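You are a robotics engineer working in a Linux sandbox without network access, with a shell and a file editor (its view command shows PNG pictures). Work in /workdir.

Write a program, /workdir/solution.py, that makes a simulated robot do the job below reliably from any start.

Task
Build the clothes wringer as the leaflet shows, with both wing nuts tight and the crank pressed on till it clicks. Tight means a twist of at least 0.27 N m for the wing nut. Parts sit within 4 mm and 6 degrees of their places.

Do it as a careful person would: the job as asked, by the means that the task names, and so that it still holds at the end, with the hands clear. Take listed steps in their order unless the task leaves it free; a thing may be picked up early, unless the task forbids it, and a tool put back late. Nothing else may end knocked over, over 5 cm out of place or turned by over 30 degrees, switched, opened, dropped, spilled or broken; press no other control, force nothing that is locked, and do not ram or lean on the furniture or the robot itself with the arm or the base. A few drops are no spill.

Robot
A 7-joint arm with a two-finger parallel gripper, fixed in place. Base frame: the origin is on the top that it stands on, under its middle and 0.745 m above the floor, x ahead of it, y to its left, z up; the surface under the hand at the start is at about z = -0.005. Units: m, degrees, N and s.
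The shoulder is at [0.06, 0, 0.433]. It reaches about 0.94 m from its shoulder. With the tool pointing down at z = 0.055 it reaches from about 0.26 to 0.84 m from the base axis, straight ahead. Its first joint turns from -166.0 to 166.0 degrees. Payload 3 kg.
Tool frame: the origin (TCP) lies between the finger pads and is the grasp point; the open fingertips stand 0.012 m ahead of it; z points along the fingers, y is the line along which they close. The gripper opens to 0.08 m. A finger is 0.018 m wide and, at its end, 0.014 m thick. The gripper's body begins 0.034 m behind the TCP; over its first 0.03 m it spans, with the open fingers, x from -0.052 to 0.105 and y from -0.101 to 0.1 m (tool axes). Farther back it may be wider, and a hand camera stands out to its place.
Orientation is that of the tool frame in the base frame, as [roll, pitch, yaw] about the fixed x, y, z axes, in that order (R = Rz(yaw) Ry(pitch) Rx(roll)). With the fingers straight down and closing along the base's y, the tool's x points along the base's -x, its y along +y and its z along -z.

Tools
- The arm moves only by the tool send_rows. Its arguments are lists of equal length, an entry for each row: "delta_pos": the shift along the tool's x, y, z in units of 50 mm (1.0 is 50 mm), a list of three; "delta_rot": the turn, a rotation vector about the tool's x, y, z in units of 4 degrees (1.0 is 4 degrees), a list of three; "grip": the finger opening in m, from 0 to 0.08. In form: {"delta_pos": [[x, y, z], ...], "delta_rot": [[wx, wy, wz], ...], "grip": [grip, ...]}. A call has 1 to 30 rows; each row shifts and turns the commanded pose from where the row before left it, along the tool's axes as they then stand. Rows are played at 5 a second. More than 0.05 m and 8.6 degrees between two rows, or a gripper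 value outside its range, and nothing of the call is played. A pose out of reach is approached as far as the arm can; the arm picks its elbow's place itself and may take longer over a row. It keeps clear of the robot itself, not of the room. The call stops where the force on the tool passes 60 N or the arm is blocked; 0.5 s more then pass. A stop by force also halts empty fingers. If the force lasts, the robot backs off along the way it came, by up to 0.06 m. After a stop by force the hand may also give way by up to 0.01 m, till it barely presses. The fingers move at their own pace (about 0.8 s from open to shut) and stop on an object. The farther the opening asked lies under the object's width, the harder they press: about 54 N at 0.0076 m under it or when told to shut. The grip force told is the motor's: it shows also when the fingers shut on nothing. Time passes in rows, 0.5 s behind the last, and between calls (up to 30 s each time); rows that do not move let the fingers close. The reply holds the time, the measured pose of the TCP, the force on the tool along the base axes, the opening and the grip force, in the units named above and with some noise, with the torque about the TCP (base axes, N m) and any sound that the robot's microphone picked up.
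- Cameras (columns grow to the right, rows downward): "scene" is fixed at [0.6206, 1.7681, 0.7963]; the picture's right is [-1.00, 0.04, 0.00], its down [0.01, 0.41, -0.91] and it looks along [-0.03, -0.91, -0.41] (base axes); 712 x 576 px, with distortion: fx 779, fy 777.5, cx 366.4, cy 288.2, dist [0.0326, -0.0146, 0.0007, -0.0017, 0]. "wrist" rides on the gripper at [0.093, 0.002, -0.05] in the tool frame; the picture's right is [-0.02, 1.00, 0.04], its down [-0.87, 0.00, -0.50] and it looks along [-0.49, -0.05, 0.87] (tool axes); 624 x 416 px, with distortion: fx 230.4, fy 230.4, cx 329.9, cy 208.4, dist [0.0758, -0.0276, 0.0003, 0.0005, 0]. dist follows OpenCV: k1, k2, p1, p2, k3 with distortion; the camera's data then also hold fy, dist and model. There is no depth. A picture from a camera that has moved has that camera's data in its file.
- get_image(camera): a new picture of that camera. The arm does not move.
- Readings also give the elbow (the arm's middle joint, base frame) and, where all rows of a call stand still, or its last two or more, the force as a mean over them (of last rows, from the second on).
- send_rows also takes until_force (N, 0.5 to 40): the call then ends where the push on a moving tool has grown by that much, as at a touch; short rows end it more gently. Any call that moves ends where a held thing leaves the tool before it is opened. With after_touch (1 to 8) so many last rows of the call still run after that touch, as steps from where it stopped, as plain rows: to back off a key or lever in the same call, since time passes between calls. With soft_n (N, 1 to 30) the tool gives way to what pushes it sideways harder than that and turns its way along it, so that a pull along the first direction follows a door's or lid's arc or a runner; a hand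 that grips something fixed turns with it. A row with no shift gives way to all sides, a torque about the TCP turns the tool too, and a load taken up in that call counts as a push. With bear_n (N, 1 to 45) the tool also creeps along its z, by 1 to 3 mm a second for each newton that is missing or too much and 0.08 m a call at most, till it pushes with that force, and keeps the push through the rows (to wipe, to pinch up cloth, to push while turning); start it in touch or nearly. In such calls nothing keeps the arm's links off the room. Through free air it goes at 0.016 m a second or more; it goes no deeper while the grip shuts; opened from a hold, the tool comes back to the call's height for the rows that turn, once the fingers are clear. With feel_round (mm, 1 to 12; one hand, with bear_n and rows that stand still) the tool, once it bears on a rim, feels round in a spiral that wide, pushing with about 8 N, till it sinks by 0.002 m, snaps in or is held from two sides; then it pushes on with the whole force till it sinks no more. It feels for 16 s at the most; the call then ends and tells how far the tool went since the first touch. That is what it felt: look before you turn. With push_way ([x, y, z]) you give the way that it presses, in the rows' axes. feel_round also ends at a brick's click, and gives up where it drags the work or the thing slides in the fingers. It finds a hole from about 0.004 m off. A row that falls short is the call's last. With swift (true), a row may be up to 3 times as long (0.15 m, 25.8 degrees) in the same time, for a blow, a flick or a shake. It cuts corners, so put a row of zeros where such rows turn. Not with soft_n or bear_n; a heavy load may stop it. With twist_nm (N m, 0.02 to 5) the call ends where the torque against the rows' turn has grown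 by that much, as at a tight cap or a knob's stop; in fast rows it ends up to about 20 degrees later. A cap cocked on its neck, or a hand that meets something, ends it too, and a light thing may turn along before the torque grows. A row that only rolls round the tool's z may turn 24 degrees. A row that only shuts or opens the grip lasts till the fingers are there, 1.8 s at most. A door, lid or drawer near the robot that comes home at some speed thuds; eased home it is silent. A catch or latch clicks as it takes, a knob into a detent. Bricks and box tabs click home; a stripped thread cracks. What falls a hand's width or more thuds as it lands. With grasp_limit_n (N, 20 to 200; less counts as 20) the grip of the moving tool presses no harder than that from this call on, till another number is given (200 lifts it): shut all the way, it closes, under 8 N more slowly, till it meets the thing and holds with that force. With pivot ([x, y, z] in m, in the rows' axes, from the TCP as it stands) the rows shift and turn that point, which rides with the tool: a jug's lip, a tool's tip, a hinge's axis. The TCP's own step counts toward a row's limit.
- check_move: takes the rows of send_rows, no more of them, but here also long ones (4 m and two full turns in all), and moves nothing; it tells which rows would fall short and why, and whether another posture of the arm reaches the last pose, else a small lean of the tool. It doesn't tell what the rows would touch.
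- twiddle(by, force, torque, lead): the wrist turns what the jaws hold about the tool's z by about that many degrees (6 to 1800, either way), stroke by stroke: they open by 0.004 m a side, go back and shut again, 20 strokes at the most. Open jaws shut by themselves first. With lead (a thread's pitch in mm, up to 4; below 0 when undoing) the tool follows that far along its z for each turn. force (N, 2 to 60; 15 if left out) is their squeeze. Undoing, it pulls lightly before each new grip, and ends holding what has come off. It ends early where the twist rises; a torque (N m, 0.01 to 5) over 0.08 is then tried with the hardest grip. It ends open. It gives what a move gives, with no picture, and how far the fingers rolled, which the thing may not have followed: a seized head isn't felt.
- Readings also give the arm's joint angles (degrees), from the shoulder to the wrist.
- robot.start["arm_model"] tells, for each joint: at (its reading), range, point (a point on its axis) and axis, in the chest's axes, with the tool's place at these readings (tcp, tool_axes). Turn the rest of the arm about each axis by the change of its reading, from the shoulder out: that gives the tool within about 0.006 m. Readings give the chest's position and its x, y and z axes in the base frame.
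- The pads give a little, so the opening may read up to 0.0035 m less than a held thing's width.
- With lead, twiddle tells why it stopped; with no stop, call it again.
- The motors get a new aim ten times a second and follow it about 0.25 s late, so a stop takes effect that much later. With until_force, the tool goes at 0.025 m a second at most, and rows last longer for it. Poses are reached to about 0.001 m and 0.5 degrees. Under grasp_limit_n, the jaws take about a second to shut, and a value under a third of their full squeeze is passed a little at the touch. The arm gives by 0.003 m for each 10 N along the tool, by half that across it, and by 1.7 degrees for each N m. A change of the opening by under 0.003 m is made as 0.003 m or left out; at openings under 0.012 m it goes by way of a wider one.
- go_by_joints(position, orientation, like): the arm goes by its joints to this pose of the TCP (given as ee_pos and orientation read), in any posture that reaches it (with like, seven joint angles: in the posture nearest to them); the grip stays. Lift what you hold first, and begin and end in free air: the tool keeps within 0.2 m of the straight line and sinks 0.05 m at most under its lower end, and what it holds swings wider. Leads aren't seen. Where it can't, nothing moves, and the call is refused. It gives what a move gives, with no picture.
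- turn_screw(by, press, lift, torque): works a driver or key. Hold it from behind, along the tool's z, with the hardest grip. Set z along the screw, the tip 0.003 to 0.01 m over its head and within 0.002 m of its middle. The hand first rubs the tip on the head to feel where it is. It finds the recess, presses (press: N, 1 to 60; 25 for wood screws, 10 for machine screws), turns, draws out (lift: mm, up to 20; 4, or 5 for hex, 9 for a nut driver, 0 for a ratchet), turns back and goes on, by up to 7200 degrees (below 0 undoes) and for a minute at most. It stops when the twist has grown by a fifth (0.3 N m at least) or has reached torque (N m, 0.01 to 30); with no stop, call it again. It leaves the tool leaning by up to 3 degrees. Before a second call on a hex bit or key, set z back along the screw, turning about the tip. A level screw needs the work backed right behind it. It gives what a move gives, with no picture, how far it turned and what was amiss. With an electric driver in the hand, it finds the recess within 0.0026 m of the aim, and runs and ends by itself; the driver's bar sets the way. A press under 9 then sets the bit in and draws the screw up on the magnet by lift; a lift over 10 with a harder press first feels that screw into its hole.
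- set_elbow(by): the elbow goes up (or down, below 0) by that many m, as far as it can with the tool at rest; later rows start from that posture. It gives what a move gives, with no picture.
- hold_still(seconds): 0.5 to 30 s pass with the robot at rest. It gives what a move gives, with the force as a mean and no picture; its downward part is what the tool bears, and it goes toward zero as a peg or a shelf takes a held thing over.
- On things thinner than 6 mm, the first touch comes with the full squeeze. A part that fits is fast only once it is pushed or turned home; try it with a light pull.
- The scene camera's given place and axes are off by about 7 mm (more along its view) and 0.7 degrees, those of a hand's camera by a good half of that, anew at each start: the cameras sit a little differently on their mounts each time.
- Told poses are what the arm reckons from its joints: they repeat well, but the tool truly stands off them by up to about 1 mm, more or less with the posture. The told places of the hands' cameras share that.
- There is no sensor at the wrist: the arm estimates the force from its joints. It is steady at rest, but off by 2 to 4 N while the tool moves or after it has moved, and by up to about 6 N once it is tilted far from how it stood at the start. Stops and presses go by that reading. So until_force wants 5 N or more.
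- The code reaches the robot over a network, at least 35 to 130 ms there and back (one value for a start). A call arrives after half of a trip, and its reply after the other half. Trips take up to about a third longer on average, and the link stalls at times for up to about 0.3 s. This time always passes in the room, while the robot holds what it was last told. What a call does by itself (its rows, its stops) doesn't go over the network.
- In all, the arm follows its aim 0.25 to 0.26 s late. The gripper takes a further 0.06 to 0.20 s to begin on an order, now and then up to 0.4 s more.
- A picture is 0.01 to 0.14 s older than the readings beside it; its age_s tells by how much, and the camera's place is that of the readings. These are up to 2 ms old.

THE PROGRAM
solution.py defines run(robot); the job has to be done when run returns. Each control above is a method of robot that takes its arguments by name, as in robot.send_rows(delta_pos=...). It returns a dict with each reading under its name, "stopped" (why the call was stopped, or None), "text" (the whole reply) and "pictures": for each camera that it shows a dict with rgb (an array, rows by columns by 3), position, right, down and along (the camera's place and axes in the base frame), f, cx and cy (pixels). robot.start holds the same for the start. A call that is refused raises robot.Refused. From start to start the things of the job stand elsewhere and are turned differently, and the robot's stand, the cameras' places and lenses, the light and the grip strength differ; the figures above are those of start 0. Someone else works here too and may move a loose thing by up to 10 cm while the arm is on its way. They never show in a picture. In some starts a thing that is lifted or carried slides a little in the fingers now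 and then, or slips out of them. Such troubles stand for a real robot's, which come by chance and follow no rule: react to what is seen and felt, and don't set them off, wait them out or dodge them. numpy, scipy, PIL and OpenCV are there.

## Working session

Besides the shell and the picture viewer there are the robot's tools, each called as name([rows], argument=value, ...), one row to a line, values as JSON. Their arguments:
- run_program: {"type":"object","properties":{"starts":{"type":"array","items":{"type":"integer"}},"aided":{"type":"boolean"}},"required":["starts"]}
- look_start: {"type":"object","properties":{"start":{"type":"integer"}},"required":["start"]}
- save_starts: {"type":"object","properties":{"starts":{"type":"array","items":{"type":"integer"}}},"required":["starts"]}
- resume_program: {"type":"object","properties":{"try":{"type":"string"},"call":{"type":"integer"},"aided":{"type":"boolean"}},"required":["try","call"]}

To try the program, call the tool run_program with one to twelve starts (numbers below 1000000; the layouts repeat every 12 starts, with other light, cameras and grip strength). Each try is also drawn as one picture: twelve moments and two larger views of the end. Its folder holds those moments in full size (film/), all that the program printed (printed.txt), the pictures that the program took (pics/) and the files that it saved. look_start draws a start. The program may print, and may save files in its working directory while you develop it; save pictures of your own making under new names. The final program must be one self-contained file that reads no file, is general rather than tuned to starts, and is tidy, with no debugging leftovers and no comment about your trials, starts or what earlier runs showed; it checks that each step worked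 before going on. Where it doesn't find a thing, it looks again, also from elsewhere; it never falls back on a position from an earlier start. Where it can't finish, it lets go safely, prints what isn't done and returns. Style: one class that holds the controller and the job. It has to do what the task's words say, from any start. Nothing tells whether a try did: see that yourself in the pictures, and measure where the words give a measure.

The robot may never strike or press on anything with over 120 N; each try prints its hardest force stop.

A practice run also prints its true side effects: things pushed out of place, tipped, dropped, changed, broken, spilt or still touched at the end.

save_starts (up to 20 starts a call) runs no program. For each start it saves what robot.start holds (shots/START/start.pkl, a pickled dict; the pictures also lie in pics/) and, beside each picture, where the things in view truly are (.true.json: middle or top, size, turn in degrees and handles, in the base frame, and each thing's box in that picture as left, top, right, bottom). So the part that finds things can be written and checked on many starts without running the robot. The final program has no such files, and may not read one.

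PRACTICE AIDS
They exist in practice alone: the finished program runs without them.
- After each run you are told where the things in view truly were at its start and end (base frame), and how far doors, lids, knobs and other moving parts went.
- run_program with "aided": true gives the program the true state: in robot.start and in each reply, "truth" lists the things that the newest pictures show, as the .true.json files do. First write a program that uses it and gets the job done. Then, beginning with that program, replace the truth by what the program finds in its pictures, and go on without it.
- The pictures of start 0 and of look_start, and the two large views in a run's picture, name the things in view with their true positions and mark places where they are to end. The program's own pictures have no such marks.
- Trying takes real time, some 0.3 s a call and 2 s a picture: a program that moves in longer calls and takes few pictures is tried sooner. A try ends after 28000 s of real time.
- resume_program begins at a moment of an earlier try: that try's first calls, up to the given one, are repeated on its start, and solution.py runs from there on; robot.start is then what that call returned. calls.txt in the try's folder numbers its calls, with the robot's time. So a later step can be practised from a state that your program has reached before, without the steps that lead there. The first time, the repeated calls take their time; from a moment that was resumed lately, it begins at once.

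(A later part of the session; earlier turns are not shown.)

```bash
cd /workdir && cat src/h_act.py
```

```text
    # ------------------------------------------------------------ taking and setting down

    def inspect(self, plan):
        """Looks at a part from close by on the way to its grasp; tells whether the plan still holds."""
        part, s = plan.part, plan.part.kind.solid
        at = plan.T @ plan.grasp.G
        top = apply(part.T, s.corners)[:, 2].max()
        hover = backed(at, top - at[2, 3] + 32 * MM)
        upright = pose(swing(at[:3, 2], -EZ)[:3, :3] @ at[:3, :3], np.r_[at[:2, 3], top + 55 * MM])
        first = [raised(T, up * MM) @ at_mm(-back, 0, 0) for up in (0, 30, 70, 110) for back in (60, 30)
                 for T in (upright, raised(hover, 20 * MM))]
        self.grip = min(plan.opening, 0.08)
        first = next((T for T in first if self.strain(T) < 9 and self.room(T) >= FREE_AIR), raised(hover, 0.05))
        views = [self.picture()] if self.travel(first) else []
        if views and self.wrist_room(at) < 8 * MM:
            self.centre_elbow()
        views += [self.picture()] if self.travel(hover) else []
        arrived = norm((self.tool - hover)[:3, 3]) < 6 * MM and turn_between(self.tool, hover) < 3
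        self.review(views, part)
        seen = views and self.confirm(part, plan.T, views)
        if not (arrived and seen):
            self.shunned.append(at)
            return False
        still = norm((part.T - plan.T)[:3, 3]) < 6 * MM and turn_between(part.T, plan.T) < 10
        plan.T = part.T
        at, things = plan.T @ plan.grasp.G, self.obstacles(part)
        return (still and not any(other.T is None and other.near is not None for other in self.parts)
                and min(gap(piece, thing, MM) for piece in self.hand(at, self.grip) for thing in things) > -MM)

    def onto_batten(self, part):
        """How far aside to grasp a washer that overhangs its batten, so that the first pad pushes it on and not off."""
        points = apply(self.site, self.rests[0].points) - part.T[:3, 3]
        under, across = points[np.linalg.norm(points, axis=1) < 0.03], self.site[:3, 0]
        perched = len(under) and part.T[2, 3] > self.floors[2] - 2 * MM and abs(part.T[2, 2]) > 0.9
        if part.kind.name != "washer" or not perched:
            return np.eye(4)
        return shift(across * np.clip(under.mean(0) @ across, -2.5 * MM, 2.5 * MM))

    def take(self, plan):
        """Grasps a part from over it and lifts it; tells whether it is in the hand."""
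        part, grasp, start = plan.part, plan.grasp, self.tool
        part.confirmed = False
        at, gentle = self.onto_batten(part) @ plan.T @ grasp.G, part.kind.name in ("pan", "washer") or not grasp.firm
        self.steer(backed(at, self.tool[2, 3] - at[2, 3] - 12 * MM), step=0.008, rest=0)
        for height in (14, 3) if outward(at).any() else (3,):
            self.feel(backed(at, height * MM), 9)
        left = self.feel(at, 9)
        if left < 2.5 * MM:
            if grasp.grounded:
                self.steer(raised(at, -7 * MM), step=MM / 2, until_force=5)
            self.set_grip(0, grasp_limit_n=30 if gentle else 200)
            slip = inverse(self.tool) @ plan.T @ grasp.G
            log("took", part.kind.name, "width", round(grasp.width / MM, 1), self.opening / MM, slip[:3, 3] / MM, self.reply["grip_force"])  # DEV
            pinched = not grasp.firm and self.opening > min(6 * MM, *part.kind.solid.half)
            if pinched or abs(self.opening - grasp.width) < 4.5 * MM:
                self.held, self.width, self.askew, part.felt = part, self.opening, False, False
                self.hold = pose(rotation(rotvec(slip) * EY), slip[:3, 3] * [1, 0, 1]) @ inverse(grasp.H)
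                self.steer(raised(self.tool, 0.015 if outward(at).any() else 0.025), step=0.008, rest=0)
                self.draw_in(plan.goal.T)
                return self.held is not None
            part.felt, part.kind.rests = self.opening > MM, part.kind.falls
            self.set_grip(plan.opening)
        log("TAKE FAILED")  # DEV
        self.shunned.append(at)
        self.steer(start, step=0.01)
        self.examine(part)
        return False

    def draw_in(self, goal):
        """Starts a part that was taken far out on its way low over the table, where it can't tumble out of reach."""
        def far_and_free(T):
            return self.held and norm(T[:2, 3]) > 0.74 and self.strain(T) < np.inf and self.room(T) >= FREE_AIR

        way = unit((goal - self.aim)[:3, 3] * [1, 1, 0])
        low = list(takewhile(far_and_free, (shift((way * k + EZ) * 0.015) @ self.aim for k in range(10))))
        if len(low) > 3:
            log("draw in", len(low))  # DEV
            self.move(low[0], low[-1], step=0.02)

    def check_hold(self):
        """Looks at the part in the hand; tells whether it still sits as it did. A spring is too slight to be judged so.

        That it has slid down must fit the picture clearly better than that it hasn't, and a slide aside or a wide turn
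        better again. A part that fits in no way is askew.
        """
        def worth(T):
            return support(s, T, [view], others) - 0.1 * ramp(turn_between(unspun(kind, T, was), was), 12, 36)

        kind, s = self.held.kind, self.held.kind.solid
        if kind.name == "spring" or not self.in_plain_view(self.tool):
            return True
        view = self.picture()
        view.free = ~view.blind
        others, was = self.hand(view.tool, self.opening)[1:] + self.scenery(self.held), view.tool @ self.hold
        axes, to_beat, found = swing(view.tool[:3, 2], -backward(view.tool)) @ view.tool, 0.2, was
        pitches = np.arange(-9, 10) * (1.5 if kind.large else 5)
        scores = []  # DEV
        for down, aside, slide in ((0, 0, 0.1), (8, 1, 2), (6, 9, 2))[:2 + (kind.name == "guide")]:
            shifts = np.array([axes[:3, :3] @ [x, 0, z] for x in range(-aside, aside + 1) for z in range(down + 1)])
            starts = [view.tool @ about(3 * MM * EZ, turn(EY, a)) @ self.hold for a in (pitches if down else [0])]
            rough = sorted((best_shift(s, T, [view], shifts * MM, 2, others, 100) for T in starts), key=lambda f: -f[0])
            slack = (axes, (0.1, 0.1, slide, 0.3, 4 * slide, 0.3))
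            fits = [refine(s, T, [view], (4, 3, 2, 1.3, 0.9, 0.6), others, slack)
                    for T in [was] + [T for _, T in rough[:4]]]
            score, T = max(((worth(T), T) for T in fits), key=lambda f: f[0])
            scores.append(score)  # DEV
            if score > to_beat:
                to_beat, found = score + 0.11, unspun(kind, T, was)
        slid = np.linalg.norm(apply(found, s.corners) - apply(was, s.corners), axis=1).max()
        log("hold", kind.name, round(slid / MM, 1), (inverse(view.tool) @ found - self.hold)[:3, 3] / MM, np.degrees(rotvec(inverse(view.tool) @ found @ inverse(self.hold))), np.round(scores, 2).tolist(), true_error(self, kind, was), true_error(self, kind, found))  # DEV
        show(self, [view], kind, found)  # DEV
        self.askew |= found is was
        if slid < max(1.5 * MM, 0.025 * s.radius):
            return not self.askew
        log("SLID")  # DEV
        self.hold = inverse(view.tool) @ found
        return False

    def in_plain_view(self, T):
        """Whether the camera would see the held part with the tool at T."""
        points = apply(T @ self.hold, self.held.kind.solid.points)
        return unblocked(Record(T=T @ self.mount), points, self.scenery(self.held)).mean() > 0.8

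    def bite(self, goal):
        """How far past the rim of its guides a part has to sink to be surely in them; a tilted one binds early."""
        if goal.tilt:
            return MM / np.tan(np.radians(goal.tilt))
        return 3 * MM if goal.seat.kind.name == "spring" else 6 * MM

    def lower(self, end, out):
        """Moves the tool against a direction to a pose, or till the held part is stopped; gives the way left."""
        for force in (7, 9):
            arrived = not self.held or self.steer(end, step=0.003, until_force=force)
            if arrived or (self.tool - end)[:3, 3] @ out < 3 * MM:
                break
        return (self.tool - end)[:3, 3] @ out

    def insert(self, goal, out):
        """Lowers the held part into its guides, trying to the sides if it meets their rim; tells whether it is in."""
        kind, depth, beyond = self.held.kind, goal.seat.entry - goal.drop, MM * (goal.drop == 0)
        rings = ((0, 1), (1.2, 6), (2.4, 10))[:2 + goal.seat.missed]
        asides = [swing(EZ, out)[:3, :3] @ turn(EZ, a)[:3, 0] * radius * MM for radius, count in rings
                  for a in np.arange(count) * 360 / count]
        end = goal.T @ inverse(self.hold)
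        self.steer(shift(out * (depth + 7 * MM)) @ end)
        for aside in asides:
            self.steer(shift(out * (depth + 3 * MM) + aside) @ end)
            left = self.lower(shift(aside - out * beyond) @ end, out) - beyond
            if self.askew:
                return False
            log("left", round(left / MM, 1), "of", round(depth / MM, 1), aside @ self.frame[:3, :3] / MM, true_error(self, kind, self.tool @ self.hold))  # DEV
            inside = left < max(2.5 * MM, depth - self.bite(goal))
            steady = not (kind.large or not inside and not aside.any()) or self.check_hold()
            if inside and (steady or self.misfit(kind, self.tool @ self.hold, goal.T) < 5 * MM):
                return True
            self.steer(shift(out * (depth + (3 if steady else 14) * MM - left)) @ self.tool)
            if not steady:
                return False
        goal.seat.missed = True
        return False

    def misfit(self, kind, T, goal):
        """How far a part at pose T is, at its worst point, from lying as it would at the goal."""
        corners = kind.solid.corners
        return min(np.linalg.norm(apply(unspun(kind, P, goal), corners) - apply(goal, corners), axis=1).max()
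                   for P in lookalikes(kind, T))

    def carry(self, goal):
        """Takes the held part to a tool pose; a small one goes round the front of the frame rather than across it."""
        x, y, _ = apply(inverse(self.frame), np.linspace(self.tool[:3, 3], goal[:3, 3])).T
        across = np.mean((np.abs(x) < 0.14) & (y > -0.085) & (y < 0.06)) * np.hypot(np.ptp(x), np.ptp(y))
        for along in np.clip(x[[0, -1]], -0.18, 0.18) if across > 0.12 and not self.held.kind.large else ():
            stops = (pose(goal[:3, :3], np.r_[apply(self.frame, [along, -0.14, 0])[:2], z]) for z in HEIGHTS[2:])
            stop = next((T for T in stops if self.strain(T) < 9 and self.room(T) >= FREE_AIR), None)
            if stop is None or not self.travel(stop):
                break
        return not self.askew and self.travel(goal)

    def last_stop(self, goal, poised):
        """Where the hold is checked before a part goes down. The shelf comes in low from the front, since the gap
        behind its pins would swallow it."""
        if goal.seat and self.held.kind.name == "shelf":
            return shift(-0.05 * self.frame[:3, 1]) @ poised
        return poised if self.in_plain_view(poised) else self.way_out(poised)

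    def deliver(self, goal, firm):
        """Brings the held part to the goal or, failing that, to a free place; gives the goal that it has reached."""
        part, kind = self.held, self.held.kind
        for attempt in range(7):
            out = goal.T[:3, 2] if goal.seat and kind.name == "crank" else EZ
            over, hold = 14 * MM + (goal.seat.entry - goal.drop if goal.seat else 0), self.hold
            poised = shift(out * over) @ goal.T @ inverse(hold)
            stop = self.last_stop(goal, poised)
            arrived = stop is not None and not self.askew and self.carry(stop) and not self.askew
            steady = arrived and (not firm or self.check_hold())
            if steady and stop is not poised:
                arrived = steady = self.feel(poised, 10) < 3 * MM and not self.askew
            if steady:
                if not goal.seat:
                    self.lower(raised(goal.T, -MM) @ inverse(hold), EZ)
                if (not goal.seat or self.insert(goal, out)) and not self.askew:
                    return goal
            if goal.seat and not arrived and self.reply["stopped"] and not self.askew:
                goal.seat.missed = True
                self.follow_frame()
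            if not self.held or self.askew and not goal.seat:
                break
            slid = hold is not self.hold
            if not slid and not self.askew:
                self.shunned.append(goal.T @ inverse(hold))
            again = attempt < 4 and not self.askew and (not arrived or slid and not (goal.seat and kind.name == "bar"))
            goals = again and (self.seat_goals(goal.seat) if goal.seat else self.berth_goals(kind, goal.rest, 0))
            plan = goals and self.plan(part, goals, self.obstacles(part)) or self.plan_aside(part)
            log("REPLAN", arrived, slid, plan and bool(plan.goal.seat))  # DEV
            if not plan:
                break
            goal = plan.goal
        if self.held:
            self.set_down([] if goal.seat else [goal.T])
        return None

    def set_down(self, places=()):
        """Sets the held part down by touch, at one of the poses or else where it was taken from."""
        part = self.held
        for T in [raised(P @ inverse(self.hold), up) for P in [*places, part.T] for up in (0.04, 0.08)]:
            if not self.held or self.travel(T):
                break
        self.lower(raised(self.tool, self.floors[0] - self.tool[2, 3]), EZ)
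        if self.held:
            self.let_go()
            self.lose_fallen(part)

    def let_go(self, tilted=False):
        """Opens the fingers a little and draws them off; a tilted part gets a tap on its high edge, lest it wedge."""
        self.held.T, self.held = self.tool @ self.hold, None
        self.set_grip(self.opening + LET_GO + MM)
        here, downhill = self.tool, -9 * np.sign(self.tool[2, 1])
        for y, z in ((0, -10), (downhill, -10), (downhill, 0), (downhill, -10)) if tilted else ():
            self.feel(here @ at_mm(0, y, z), 8)
        away = self.way_out(self.aim)
        self.steer(self.aim @ at_mm(0, 0, -35) if away is None else away, step=0.006)

    def press_on(self, seat):
        """Pushes the held crank along its shaft until it clicks, then draws the rollers back to the middle."""
        def short():
            return (self.tool @ self.hold - seat.T)[:3, 3] @ out

        def clicked():
            return "snap" in self.heard or "click" in self.heard

        out, pushes = seat.T[:3, 2], []
        while self.held and len(pushes) < 30 and short() > -8 * MM and not (pushes and pushes[-1] - min(pushes) > 14):
            last, stride = clicked(), out * max(MM, short() / 2)
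            self.play([shift(-stride * k / 4) @ self.aim for k in (1, 2, 3, 4, 4, 4)])
            pushes.append(self.reply["ft_force"] @ out)
            log("press", last, short() / MM, pushes[-1])  # DEV
            if last:
                break
        for _ in range(2):
            self.steer(shift(-out * short()) @ self.tool, step=MM)
        return clicked()

    def see_seated(self, part, seat, views):
        """The support and pose of a part that was let go on its way into a seat."""
        kind, s, others = part.kind, part.kind.solid, self.scenery(part)
        goal = min(lookalikes(kind, seat.T), key=lambda T: turn_between(T, part.T))
        if kind.name in ("nut", "crank"):
            starts = [goal @ turn(EZ, a) for a in range(0, 180 if kind.name == "nut" else 360, 6)]
            shifts = np.arange(-9, 9, 0.5)[:, None] * MM * goal[:3, 2]
        else:
            starts = [goal, pose(part.T[:3, :3], goal[:3, 3])]
            shifts = np.arange(-MM, seat.entry + 3 * MM, MM / 2)[:, None] * EZ
        rough = sorted((best_shift(s, T, views, shifts, 1, others, 100) for T in starts), key=lambda f: -f[0])
        fits = [refine(s, T, views, (2, 1.3, 0.9, 0.6), others, (goal, (0.5, 0.5, 1, 1, 1, 3)))
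                for T in [goal] + [T for _, T in rough[:2]]]
        scores = [support(s, T, views, others) for T in fits]
        best = 0 if scores[0] > 0.85 * max(scores) and len(starts) == 2 else int(np.argmax(scores))
        log("seen", kind.name, len(views), np.round(scores, 2).tolist(), (fits[best] - goal)[:3, 3] @ self.frame[:3, :3] / MM, round(turn_between(unspun(kind, fits[best], goal), goal), 1), "merit", round(self.merit(kind, fits[best], views, others), 2), "seat", true_error(self, kind, goal))  # DEV
        show(self, views, kind, fits[best])  # DEV
        return scores[best], fits[best]

    def check_seat(self, part, seat):
        """Looks whether a part sits in its seat, and notes where it is. The shelf's lines are easily mimicked."""
        views, margin = [self.picture()], 0.2 * (part.kind.name == "shelf")
        if self.pushed_frame(views) is not None:
            self.follow_frame()
        for least, more in ((0.33, 2), (SEEN, 0)):
            score, T = self.see_seated(part, seat, views)
            off = norm(apply(T, part.kind.solid.middle * EZ) - apply(seat.T, part.kind.solid.middle * EZ))
            if score > least + margin and off < 3.7 * MM and abs(T[:3, 2] @ seat.T[:3, 2]) > np.cos(np.radians(6)):
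                part.T, part.seat = T if part.kind.name in ("nut", "crank") else seat.T, seat
                return True
            if more:
                views += self.look_round(seat.T[:3, 3], 60, more)
        log("NOT SEATED")  # DEV
        part.T = T
        if score < 0.3 + margin:
            part.kind.rests, part.kind.fallen = part.kind.falls, True
            self.lose(part)
        return False

    def tap_down(self, seat):
        """Runs the fingertips down a stud, on which a washer may hang cocked."""
        self.set_grip(13 * MM)
        low = min((T @ turn(EY, 180) @ at_mm(0, 0, -17) for T in lookalikes(seat.kind, seat.T)), key=self.strain)
        if self.travel(over := raised(low, seat.entry + 8 * MM)):
            self.feel(low, 10, step=0.002)
            self.steer(over)

    def fell_home(self, part, seat):
        """Whether a part that was lost at a seat has dropped into it rather than beside it."""
        lost_there = part.T is None and part.near is not None and norm(part.near[:2] - seat.T[:2, 3]) < 0.045
        if not lost_there or part.kind.name == "crank":
            return False
        self.hunt()
        if part.T is not None:
            return False
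        if part.kind.name == "washer":
            self.tap_down(seat)
        part.T = seat.T
        return self.check_seat(part, seat)

    def drag(self, part):
        """Draws a part that can't be grasped where it lies to a better place; tells whether that could be tried."""
        plan = self.plan_drag(part)
        log("DRAG", part.kind.name, plan and plan[1] / MM)  # DEV
        if not plan:
            return False
        on, way = plan
        self.set_grip(0)
        if not self.travel(raised(on, 0.012)):
            return False
        self.shunned.append(on)
        self.steer(raised(on, min(-5 * MM, self.floors[1] + 20 * MM - on[2, 3])), step=MM, until_force=6)
        pressed = raised(self.aim, -6 * MM)
        self.play([pressed] * 3)
        self.play(self.between(pressed, shift(way) @ pressed, 0.004, 3), until_force=25)
        self.steer(raised(self.tool, 0.03), step=0.008)
        self.lose_fallen(part)
        return True

    def carry_out(self, plan):
        """Makes a planned move; tells whether it has filled a seat."""
        log("plan", plan.part.kind.name, describe(self, plan))  # DEV
        goal = self.inspect(plan) and self.take(plan) and self.deliver(plan.goal, plan.grasp.firm)
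        if not goal:
            return False
        fast = not (goal.seat and plan.part.kind.name == "crank") or self.press_on(goal.seat)
        if self.held is None:
            return False
        self.let_go(bool(goal.seat and goal.tilt))
        if not goal.seat:
            plan.part.T = goal.rest
            if not plan.grasp.firm:
                self.shunned.append(goal.T @ plan.grasp.H)
            if plan.goal.seat and plan.goal.seat.missed:
                self.follow_frame()
        return bool(goal.seat) and fast and self.check_seat(plan.part, goal.seat)

    # ------------------------------------------------------------ the wing nuts

    def bar_in_place(self):
        """Looks whether the top bar, which lies loose on its studs until the nuts are down, is still in its place."""
        bar = next(part for part in self.parts if part.kind.name == "bar")
        if self.see_seated(bar, bar.seat, [self.picture()])[0] < 0.33:
            views = self.look_round(self.frame[:3, 3], 240, 3)
            bar.seat.done = not views or self.see_seated(bar, bar.seat, views)[0] > 0.42
        return bar.seat.done

    def snug(self):
        """Turns on in small steps to learn whether a nut has come home, and tightens it if so.

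        The torque readings are coarse, so the last few are averaged and their mean on the free thread is taken off.
        """
        twists = []
        for _ in range(40):
            self.play([self.aim @ turn(EZ, 1.5)] * 3)
            twists.append(self.reply["moment"][2] - np.mean(self.idle_twists))
            log("snug", round((np.degrees(rotvec(inverse(self.tool) @ self.aim)[2])) / 1.7, 2), round(twists[-1], 2), self.joints[6], self.opening)  # DEV
            if len(twists) > 1 and min(twists[-2:]) > 1.5 * TIGHT or sum(twists[-4:]) / 4 > TIGHT:
                return True
            if len(twists) > 9 and np.mean(twists[-6:]) < TIGHT / 5:
                break
        return False

    def tighten(self, part):
        """Runs a wing nut down its stud in half turns until it is tight; tells whether it is."""
        seat, pitch = part.seat, 1.5 * self.scale * MM
        home = self.frame[2, 3] + (POST_TOP + BAR_THICK + 3) * self.scale * MM
        wide, hub = 46 * self.scale * MM, part.kind.grasps[0].G
        upright = pose(swing(part.T[:3, 2], EZ)[:3, :3] @ part.T[:3, :3], np.r_[seat.T[:2, 3], max(part.T[2, 3], home)])
        at = min((T @ hub for T in lookalikes(part.kind, upright)), key=lambda T: abs(self.posture(T).roll + 45))
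        self.grip = wide
        if not (self.travel(raised(at, 0.03)) and self.steer(raised(at, 0.01)) and self.steer(at, until_force=12)):
            return False
        tight, sweep = False, 90 - self.posture(at).roll
        for _ in range(22):
            self.set_grip(0, grasp_limit_n=200)
            left = at[2, 3] - hub[2, 3] - home
            count, sink = int(np.ceil(sweep / (15 if left > 2 * pitch else 6))), min(pitch * sweep / 360, left)
            shares = np.arange(1, count + 1) / count
            turned = self.play([raised(self.aim, -sink * u) @ turn(EZ, sweep * u) for u in shares], twist_nm=0.45)
            log("stroke", _, turned, round((self.tool[2, 3] - hub[2, 3] - home) / MM, 1), 0, self.reply["moment"], self.reply["ft_force"], self.joints[6], self.opening)  # DEV
            if turned and (left > 2 * pitch or self.reply["moment"][2] < np.mean(self.idle_twists) + 0.3):
                self.idle_twists.append(self.reply["moment"][2])
            else:
                tight = self.snug()
            self.aim = self.tool
            self.set_grip(wide)
            if tight:
                break
            here = pose(swing(self.tool[:3, 2], -EZ)[:3, :3] @ self.tool[:3, :3], at[:3, 3] - EZ * sink)
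            back = 180 * (self.posture(here).roll > 30)
            at = here @ turn(EZ, -back)
            self.play([here @ turn(EZ, -back * k / 8) for k in range(9)])
            self.steer(at)
            sweep = 90 - self.posture(at).roll
        self.steer(raised(self.tool, 0.035), step=0.008)
        views = [self.picture()]
        if self.pushed_frame(views) is not None:
            self.follow_frame()
        part.T = self.see_seated(part, seat, views)[1]
        log("TIGHT", tight, (part.T[2, 3] - home) / MM)  # DEV
        return tight and part.T[2, 3] < home + 2 * MM and "crack" not in self.heard

    # ------------------------------------------------------------ the job

    def make_way(self, seat):
        """Moves aside the loose parts that filling a seat would hem in."""
        for part in self.parts:
            if part.kind is not seat.kind and not part.seat and part.T is not None:
                things = self.obstacles(part)
                if (gap((part.kind.solid, part.T), self.stand, 0.1) < 0.1
                        and not self.within_reach(part.kind, part.T, things + [(seat.kind.solid, seat.T)])
                        and (plan := self.plan_aside(part))):
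                    self.carry_out(plan)

    def fit(self, seat):
        """Does one step of the leaflet; tells whether it worked."""
        self.make_way(seat)
        stuck = 0
        for _ in range(32):
            self.hunt(seat.kind)
            plan, self.heard = self.plan_step(seat), ""
            if not plan:
                for part in self.loose(seat.kind):
                    if not part.confirmed:
                        self.examine(part)
                plan = self.plan_next(seat)
            if plan and (self.carry_out(plan) or plan.part.kind is seat.kind and self.fell_home(plan.part, seat)):
                return (seat.kind.name != "nut"
                        or self.bar_in_place() and (self.tighten(plan.part) or self.tighten(plan.part)))
            if not plan:
                log("NO PLAN", seat.kind.name)  # DEV
                stuck += 1
                if stuck > 5:
                    break
                for part in self.loose(seat.kind):
                    if not self.drag(part):
                        self.lose(part)
        return False

    def survey(self):
        """Finds the frame and the parts of the kit; tells whether the frame was found."""
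        views = next(filter(None, map(self.find_frame, range(6))), None)
        if views:
            self.steps = self.seats()
            self.parts = [Record(kind=kind, T=None, seat=None, near=None, felt=False, confirmed=False, sought=False)
                          for kind in self.kinds.values() for _ in range(kind.count)]
            for kind in self.kinds.values():
                self.search(kind, views)
        return bool(views)

    def withdraw(self):
        """Lets go of what is held and takes the hand clear of the work."""
        if self.held:
            self.set_down()
        if self.site is not None:
            self.travel(self.stance(220, -100, 320, 250))

    def build(self):
        """Does the leaflet's steps in their order, as far as they work."""
        if self.survey():
            for seat in self.steps:
                seat.done = self.fit(seat)
                if not seat.done:
                    break

    def report(self):
        """Prints how far the job has come, and whether the arm has met anything on the way."""
        if knock := self.reply.get("hardest press of base, trunk or arm so far"):
            print("The arm has touched something; its hardest press was", knock)
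        left = [seat.kind.name for seat in self.steps if not seat.done]
        if not self.steps:
            print("Not done: the wringer's frame wasn't found, so nothing is fitted.")
        elif left:
            print("Not done: still to be fitted are", ", ".join(left))
        else:
            print("The wringer is built: both wing nuts are tight and the crank has clicked on.")
```

```bash
cd /workdir && for d in runs/075_start* runs/065_start*; do echo "== $d"; awk '/plan crank/{f=1} f&&/left .* of/{print} f&&/hold crank/{print substr($0,1,150)} /plan (nut|bar|shelf|pan|block|roller|spring|washer|guide|fork)/{f=0}' $d/printed.txt | cut -c1-170 | tail -6; done; grep -n "large" src/b_tkinds.py | head
```

```text
== runs/075_start428
== runs/075_start437
== runs/075_start438
== runs/075_start439
== runs/075_start441
== runs/075_start442
== runs/075_start443
== runs/075_start444
== runs/075_start445
== runs/075_start446
== runs/075_start447
== runs/075_start448
== runs/065_start402
== runs/065_start412
== runs/065_start413
== runs/065_start415
== runs/065_start416
== runs/065_start417
== runs/065_start418
== runs/065_start419
== runs/065_start420
== runs/065_start421
== runs/065_start422
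== runs/065_start423
6:    A washer or a large part lies as its first rest tells, unless it has fallen. Only the first three are steady enough
25:        large = np.ptp(np.vstack(shape[0]), axis=0).max() > 100
26:        s = solid(*shape, step=4 if large else 2, scale=scale)
29:        kinds[name] = Record(name=name, count=count, colour=colour, large=large, tube=rests[0] is still, solid=s,
30:                             rests=rests[:1] if large or name == "washer" else rests, falls=rests, grasps=clear,
```

```bash
cd /workdir && ls runs/075_start448 | head -20; f=$(ls runs/075_start448/*.txt); echo $f; grep -l "plan crank" runs/075_start448/* 2>/dev/null; sed -n 1,60p src/b_tkinds.py
```

```text
calls.txt
film
film.png
log.txt
pics
printed.txt
shots
solution.py
states
tiles
runs/075_start448/calls.txt runs/075_start448/log.txt runs/075_start448/printed.txt
runs/075_start448/log.txt


def kit(scale, hand):
    """The kinds of part. rests: which way is down, in the part's axes, and the turn after which it looks the same.

    A washer or a large part lies as its first rest tells, unless it has fallen. Only the first three are steady enough
    to put a part down in.
    """
    upright, on_side, still = (-EZ, 180), (EX, 180), (-EZ, 1)
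    table = {
        "pan": (1, "blue", pan_shape(), [upright, (EZ, 180), (EY, 360), (EX, 360)]),
        "top roller": (1, "red", roller_shape(118.2), [on_side]),
        "bar": (1, "brown", bar_shape(), [upright, (EY, 360), (unit([0, 0.66, 0.75]), 360), (EZ, 180)]),
        "drive roller": (1, "pale", roller_shape(DRIVE_END), [(EX, 360)]),
        "shelf": (1, "wood", shelf_shape(), [upright, (EY, 180)]),
        "fork": (2, "red", fork_shape(), [upright, (EX, 360), (EY, 360), (EZ, 180)]),
        "guide": (2, "yellow", tube_shape(10.43, 3.9, 22.8), [still, on_side]),
        "crank": (1, "black and brown", crank_shape(), [(down, 360) for down in (unit([0.21, 0, -1]), EY, -EY, EX)]),
        "nut": (2, "brass", nut_shape(), [upright] + [(unit([x, 1, 0]), 360) for x in (0, 0.33, -0.33)]),
        "block": (2, "black", block_shape(), [upright, (EX, 360), (EY, 360)]),
        "washer": (2, "steel and pale", tube_shape(10.6, 3.9, 3.0), [still, on_side]),
        "spring": (2, "steel", tube_shape(7.1, 4.9, 20.7), [still, on_side])}
    kinds = {}
    for name, (count, colour, shape, rests) in table.items():
        large = np.ptp(np.vstack(shape[0]), axis=0).max() > 100
        s = solid(*shape, step=4 if large else 2, scale=scale)
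        clear = [grasp for grasp in grasps(name, scale)
                 if all(gap(piece, (s, np.eye(4)), MM) > 0.8 * MM for piece in hand(grasp.G, grasp.width + 12 * MM))]
        kinds[name] = Record(name=name, count=count, colour=colour, large=large, tube=rests[0] is still, solid=s,
                             rests=rests[:1] if large or name == "washer" else rests, falls=rests, grasps=clear,
                             hunts=0, fallen=False)
    coils = [(circle(6.2, z), side * EZ) for z in (6, 10.3, 14.7) for side in SIDES]
    kinds["spring"].solid.pattern = solid([rod(6.2, 2, 18.7)], coils, step=2, scale=scale)
    thin = kinds["washer"].solid
    thin.left = thin.right = np.sign(thin.points - thin.middle) * EZ
    return kinds


def grasps(name, scale):
    """The ways to hold a kind of part.

    G is the tool's pose in the part's axes as the fingers close, and H once the part is lifted. fits: it may go into
    its seat so. firm: it sits in the fingers just so. grounded: the fingertips go down till they touch the table.
    """
    found = []

    def add(centre, closing, approach, width, depths, pitches, cost=0.0, roll=0.0, squares=False, **traits):
        base = pose(np.array([cross(closing, approach), closing, approach]).T, np.array(centre) * scale * MM)
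        for rank, depth in enumerate(depths):
            for pitch in pitches:
                G, H = (base @ turn(EX, r) @ turn(EY, pitch) @ at_mm(0, 0, -depth)
                        for r in (roll, 0 if squares else roll))
                found.append(Record(G=G, H=H, width=width * scale * MM, cost=cost + 0.4 * rank,
                                    **{"fits": True, "firm": True, "grounded": False, **traits}))

    def add_by_tips(point, under, closing, down, width, leans, cost, **traits):
        """Grasps in which the pads close on a given point with their lowest corners so far under it."""
        for lean in leans:
            tipped, level = turn(closing, lean)[:3, :3], cross(down, closing)
            lowest = point + under * (down + (level / np.tan(np.radians(2 * lean)) if lean else 0))
```

```bash
cd /workdir && for d in runs/075_start* runs/065_start*; do echo "== $d"; awk '/plan crank/{f=1} f&&/left .* of/{print} f&&/hold crank/{print substr($0,1,150)} /plan (nut|bar|shelf|pan|block|roller|spring|washer|guide|fork)/{f=0}' $d/log.txt | cut -c1-190 | tail -5; done
```

```text
== runs/075_start428
hold crank 0.6 [ 0.5 -0.1  0.1] [0.  0.7 0.4] [0.51, 0.51] TRUE[-0.6 -0.4 -1.2] tilt 12 TRUE[-0.7 -0.4 -1.1] tilt 12
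hold crank 0.5 [ 0.2 -0.  -0.4] [-0.1  0.6 -0.2] [0.34, 0.34] TRUE[-0.5 -0.7  0.8] tilt 91 TRUE[-0.5 -0.7  0.8] tilt 91
left 0.4 of 18.7 [0. 0. 0.] TRUE[-0.3  0.1  0.2] tilt 90
== runs/075_start437
hold crank 0.9 [-0.4  0.  -0.7] [-0.4 -1.2  0.4] [0.41, 0.42] TRUE[-0.3 -0.3  0.2] tilt 12 TRUE[-0.2 -0.4  0.3] tilt 12
hold crank 0.6 [-0.1  0.  -0.1] [ 0.3  0.2 -0.4] [0.45, 0.46] TRUE[-1.1 -0.9  0.5] tilt 90 TRUE[-1.  -0.7  0.7] tilt 90
left 0.8 of 18.7 [0. 0. 0.] TRUE[-1.  -0.2  0.4] tilt 90
== runs/075_start438
hold crank 0.2 [-0.1  0.1  0. ] [-0.1  0.   0.1] [0.3, 0.32] TRUE[-1.5  0.  -0.1] tilt 90 TRUE[-1.5  0.1 -0.2] tilt 90
hold crank 0.6 [ 0.3 -0.1 -0.3] [-0.   0.6  0.3] [0.54, 0.55] TRUE[ 0.1 -0.3 -0.2] tilt 12 TRUE[ 0.3 -0.3 -0.1] tilt 12
hold crank 0.3 [ 0.1 -0.  -0.3] [-0.   0.4 -0.2] [0.38, 0.42] TRUE[-0.5  0.4 -0.4] tilt 90 TRUE[-0.4  0.5 -0.4] tilt 90
left 0.2 of 19.5 [0. 0. 0.] TRUE[-0.1  0.2 -0.5] tilt 90
== runs/075_start439
hold crank 0.2 [ 0.   0.  -0.1] [-0.1  0.  -0.1] [0.35, 0.36] TRUE[-0.9 -0.2  0.2] tilt 90 TRUE[-0.9 -0.1  0.2] tilt 90
hold crank 0.5 [ 0.1 -0.2 -0.3] [ 0.3  0.5 -0. ] [0.58, 0.59] TRUE[-0.8 -0.5 -0.7] tilt 12 TRUE[-0.8 -0.5 -0.6] tilt 12
hold crank 0.2 [ 0.1 -0.  -0.2] [0.1 0.3 0. ] [0.43, 0.43] TRUE[ 0.2 -0.3  0.4] tilt 90 TRUE[ 0.2 -0.2  0.4] tilt 90
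left 1.0 of 18.4 [0. 0. 0.] TRUE[ 0.1 -0.1  0.6] tilt 90
== runs/075_start441
hold crank 0.5 [-0.4 -0.1 -0.3] [ 0.1 -0.5 -0. ] [0.53, 0.55] TRUE[-0.3 -0.2 -0. ] tilt 12 TRUE[-0.3 -0.3  0.1] tilt 12
hold crank 0.8 [ 0.3 -0.  -0.6] [-0.1  1.  -0.3] [0.34, 0.38] TRUE[-0.4 -0.7  0.6] tilt 91 TRUE[-0.3 -0.6  0.6] tilt 91
left 1.3 of 19.4 [0. 0. 0.] TRUE[-0.4 -0.9  0.8] tilt 90
== runs/075_start442
== runs/075_start443
hold crank 0.4 [ 0.   0.1 -0.1] [ 0.3 -0.  -0.3] [0.44, 0.45] TRUE[1.  0.9 0.9] tilt 90 TRUE[1. 1. 1.] tilt 90
hold crank 0.7 [ 0.3  0.2 -0. ] [-0.4  0.4  0.6] [0.47, 0.5] TRUE[-0.2  0.8 -0. ] tilt 12 TRUE[-0.   0.8  0. ] tilt 12
hold crank 0.3 [ 0.  -0.1  0. ] [ 0.  -0.1 -0.3] [0.33, 0.36] TRUE[ 0.3  0.4 -1.2] tilt 90 TRUE[ 0.3  0.5 -1.2] tilt 90
left -0.2 of 18.7 [0. 0. 0.] TRUE[ 0.3 -0.3 -0.7] tilt 90
== runs/075_start444
hold crank 0.6 [ 0.3 -0.1 -0. ] [-0.1 -0.8  0.2] [0.4, 0.45] TRUE[-0.8 -0.   0.2] tilt 89 TRUE[-0.7  0.1  0.1] tilt 89
hold crank 0.4 [ 0.1 -0.2 -0.2] [ 0.5  0.2 -0.1] [0.5, 0.51] TRUE[ 0.1 -0.4 -0.8] tilt 12 TRUE[ 0.1 -0.4 -0.9] tilt 12
hold crank 0.7 [ 0.3 -0.2 -0.5] [ 0.   0.8 -0.3] [0.31, 0.36] TRUE[-0.9 -0.7 -0.1] tilt 91 TRUE[-0.8 -0.7 -0. ] tilt 91
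left -0.5 of 19.0 [0. 0. 0.] TRUE[-1.1 -0.6 -0.2] tilt 90
== runs/075_start445
hold crank 0.2 [ 0.  -0.1 -0.1] [-0.2 -0.2  0.1] [0.3, 0.31] TRUE[0.8 0.6 0.2] tilt 90 TRUE[0.8 0.6 0.2] tilt 90
hold crank 0.6 [-0.1  0.2 -0.5] [-0.4 -0.7 -0. ] [0.31, 0.33] TRUE[0.3 0.2 0.3] tilt 12 TRUE[0.3 0.2 0.4] tilt 12
hold crank 0.6 [-0.   0.   0.2] [ 0.1  0.3 -0.4] [0.46, 0.46] TRUE[-0.1 -0.6  0.1] tilt 90 TRUE[-0.1 -0.3  0.2] tilt 90
left -0.3 of 18.4 [0. 0. 0.] TRUE[-0.1  0.3  0.2] tilt 90
== runs/075_start446
hold crank 10.2 [1.8 0.  7.9] [ -0.1 -11.8  -0.1] [0.26, 0.41] TRUE[-3.6 -0.8  4.7] tilt 90 TRUE[-2.   0.1  0.6] tilt 90
hold crank 0.2 [0.1 0.  0. ] [ 0.1  0.1 -0.1] [0.4, 0.42] TRUE[-1.6  0.8  1. ] tilt 90 TRUE[-1.6  0.9  1. ] tilt 90
hold crank 0.4 [ 0.3 -0.  -0.2] [0.1 0.4 0.1] [0.48, 0.49] TRUE[-0.7 -0.5  0.5] tilt 11 TRUE[-0.6 -0.5  0.4] tilt 11
hold crank 0.4 [ 0.1 -0.2 -0. ] [ 0.1  0.1 -0.4] [0.43, 0.43] TRUE[0.2 0.1 0.6] tilt 90 TRUE[0.2 0.1 0.6] tilt 90
left 0.0 of 19.2 [0. 0. 0.] TRUE[-0.8  0.4  0.3] tilt 90
== runs/075_start447
== runs/075_start448
left 12.9 of 19.7 [ 0.  -1.2 -0.1] TRUE[-2.5 -0.4 14.3] tilt 90
hold crank 1.9 [0.6 0.9 1.3] [-0.9 -1.3  1.2] [0.5, 0.53] TRUE[-1.   0.2  1.1] tilt 89 TRUE[-1.2  0.5  0.9] tilt 89
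hold crank 0.3 [0.1 0.1 0.1] [-0.4  0.1  0.1] [0.54, 0.54] TRUE[-1.8  0.4  1.3] tilt 91 TRUE[-1.9  0.5  1.2] tilt 91
hold crank 0.7 [-0.1 -0.4 -0.4] [ 0.5  0.2 -0.3] [0.49, 0.51] TRUE[-0.9  0.5 -1.1] tilt 12 TRUE[-0.8  0.5 -0.9] tilt 12
hold crank 0.1 [ 0. -0. -0.] [ 0. -0.  0.] [0.38, 0.4] TRUE[-0.7 -0.9  1. ] tilt 90 TRUE[-0.7 -1.   1. ] tilt 90
== runs/065_start402
hold crank 0.2 [-0.1  0.1  0. ] [ 0.1  0.  -0. ] [0.27, 0.32] TRUE[-0.8  0.2  0.1] tilt 90 TRUE[-0.8  0.2  0.1] tilt 90
hold crank 2.8 [-2.4 -0.3  0.2] [ 0.2 -3.5  0.1] [0.33, 0.45] TRUE[-0.  -2.1 -1.6] tilt 15 TRUE[-0.1 -2.2 -0.3] tilt 15
hold crank 0.2 [ 0.1 -0.2 -0. ] [0.1 0.  0.1] [0.47, 0.47] TRUE[ 0.2 -1.5 -0.2] tilt 13 TRUE[ 0.4 -1.5 -0.2] tilt 13
hold crank 0.6 [ 0.2 -0.1 -0.4] [ 0.1  0.6 -0.5] [0.37, 0.38] TRUE[0.3 0.2 0.6] tilt 91 TRUE[0.4 0.3 0.6] tilt 91
left 1.0 of 19.5 [0. 0. 0.] TRUE[-0.2  0.4  1. ] tilt 90
== runs/065_start412
hold crank 0.3 [0.  0.1 0. ] [-0.1 -0.  -0.3] [0.5, 0.5] TRUE[ 0.3 -0.5 -0. ] tilt 12 TRUE[ 0.2 -0.4 -0.1] tilt 12
hold crank 0.2 [ 0.   0.1 -0.1] [-0.1  0.1  0. ] [0.28, 0.29] TRUE[ 0.5 -0.8  0.4] tilt 90 TRUE[ 0.6 -0.8  0.4] tilt 90
left 0.8 of 19.8 [0. 0. 0.] TRUE[-0.3 -0.   0.7] tilt 90
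== runs/065_start413
hold crank 0.7 [ 0.  -0.2 -0.5] [ 0.3  0.6 -0.2] [0.5, 0.55] TRUE[-0.3 -0.9 -1.2] tilt 12 TRUE[-0.3 -0.9 -0.9] tilt 12
hold crank 0.5 [ 0.2 -0.1 -0.3] [ 0.   0.6 -0.2] [0.38, 0.42] TRUE[-1.2  0.1  0.4] tilt 90 TRUE[-1.1  0.1  0.4] tilt 90
left -0.0 of 18.7 [0. 0. 0.] TRUE[-1.  -0.6 -0. ] tilt 90
== runs/065_start415
== runs/065_start416
hold crank 0.4 [0.2 0.  0.2] [-0.1  0.1  0.2] [0.54, 0.56] TRUE[ 0.8 -0.4  0.5] tilt 12 TRUE[ 0.7 -0.3  0.3] tilt 12
hold crank 0.3 [ 0.1  0.  -0.1] [0.1 0.2 0.3] [0.41, 0.41] TRUE[0.5 0.1 0.1] tilt 91 TRUE[0.6 0.  0.1] tilt 91
left 1.0 of 18.7 [0. 0. 0.] TRUE[0.3 0.2 0.2] tilt 90
== runs/065_start417
hold crank 0.7 [-0.4 -0.5  0.1] [ 0.4 -0.5 -0.1] [0.45, 0.48] TRUE[-1.3  0.6 -1. ] tilt 12 TRUE[-1.2  0.3 -1. ] tilt 12
hold crank 1.0 [ 0.4 -0.  -0.7] [-0.   1.1 -0.3] [0.35, 0.39] TRUE[-1.4 -0.9  1.7] tilt 90 TRUE[-1.2 -0.8  1.7] tilt 90
left 1.3 of 19.4 [0. 0. 0.] TRUE[-0.6 -0.   0.7] tilt 90
== runs/065_start418
hold crank 1.0 [-0.1  0.  -0.3] [ 0.3 -1.3 -0.3] [0.42, 0.47] TRUE[ 0.3 -0.   1. ] tilt 90 TRUE[0.2 0.  0.8] tilt 90
hold crank 1.1 [ 0.2  0.  -0.3] [ 0.3 -1.4  0.1] [0.46, 0.48] TRUE[1.2 0.6 0.3] tilt 90 TRUE[1.3 0.6 0. ] tilt 90
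hold crank 0.6 [ 0.2 -0.3 -0.4] [ 0.3  0.7 -0.2] [0.56, 0.56] TRUE[ 0.  -0.  -0.7] tilt 12 TRUE[ 0.1 -0.  -0.7] tilt 12
hold crank 0.4 [ 0.  -0.  -0.2] [-0.1  0.2 -0.4] [0.37, 0.37] TRUE[ 0.2 -0.3  1.3] tilt 90 TRUE[ 0.4 -0.2  1.3] tilt 90
left -0.4 of 18.8 [0. 0. 0.] TRUE[-0.4 -0.1  1.4] tilt 90
== runs/065_start419
hold crank 0.5 [-0.1  0.2 -0.5] [ 0.  -0.5 -0.1] [0.32, 0.41] TRUE[ 1.8  1.2 -0.8] tilt 90 TRUE[ 1.8  1.3 -0.6] tilt 90
hold crank 0.8 [-0.5 -0.4 -0.4] [ 0.4 -0.  -0.3] [0.48, 0.53] TRUE[ 0.9 -0.1 -0.7] tilt 12 TRUE[ 0.9 -0.  -0.3] tilt 12
hold crank 0.4 [ 0.1 -0.1 -0.3] [ 0.1  0.4 -0.2] [0.39, 0.4] TRUE[-0.  -0.3  0.4] tilt 90 TRUE[ 0.1 -0.3  0.4] tilt 90
left 0.2 of 18.7 [0. 0. 0.] TRUE[0.1 0.6 0.4] tilt 90
== runs/065_start420
hold crank 0.3 [-0.1  0.1 -0.1] [-0.   0.4  0.2] [0.33, 0.33] TRUE[ 1.5  1.  -0. ] tilt 90 TRUE[ 1.5  1.  -0. ] tilt 90
hold crank 0.5 [-0.1 -0.3 -0.4] [ 0.3  0.2 -0.1] [0.44, 0.49] TRUE[ 0.4 -0.2 -1. ] tilt 11 TRUE[ 0.4 -0.2 -0.7] tilt 11
hold crank 0.7 [ 0.3 -0.1 -0.5] [ 0.   0.9 -0. ] [0.27, 0.33] TRUE[0.3 0.2 1.4] tilt 92 TRUE[0.4 0.1 1.4] tilt 92
left 0.5 of 19.0 [0. 0. 0.] TRUE[0.5 0.4 1. ] tilt 91
== runs/065_start421
hold crank 0.2 [-0.  -0.1 -0.1] [-0.2 -0.1  0.1] [0.35, 0.38] TRUE[-0.3 -0.2 -0.1] tilt 90 TRUE[-0.3 -0.2 -0. ] tilt 90
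hold crank 0.5 [-0.1  0.2 -0.3] [-0.3 -0.6  0. ] [0.36, 0.38] TRUE[-0.4  0.4 -0.6] tilt 12 TRUE[-0.3  0.3 -0.5] tilt 12
hold crank 0.4 [-0.1  0.1 -0.3] [-0.1 -0.2  0.2] [0.38, 0.44] TRUE[-0.4  0.3 -0.1] tilt 90 TRUE[-0.4  0.1  0.1] tilt 90
left -0.5 of 18.4 [0. 0. 0.] TRUE[-0.2  0.3 -0.2] tilt 90
== runs/065_start422
hold crank 0.2 [-0.1  0.1 -0.2] [-0.2 -0.   0.1] [0.35, 0.36] TRUE[-0.4  0.7  0.5] tilt 90 TRUE[-0.4  0.8  0.5] tilt 90
hold crank 0.8 [-0.5 -0.5 -0.3] [ 0.4 -0.1 -0.4] [0.41, 0.49] TRUE[-0.1 -1.  -0.3] tilt 14 TRUE[ 0.  -0.9  0.1] tilt 14
hold crank 0.7 [ 0.3 -0.  -0.5] [ 0.   0.8 -0. ] [0.31, 0.33] TRUE[ 0.  -0.5 -0.4] tilt 91 TRUE[ 0.1 -0.5 -0.4] tilt 91
left 0.7 of 19.2 [0. 0. 0.] TRUE[-0.2 -0.6  0.1] tilt 90
== runs/065_start423
```

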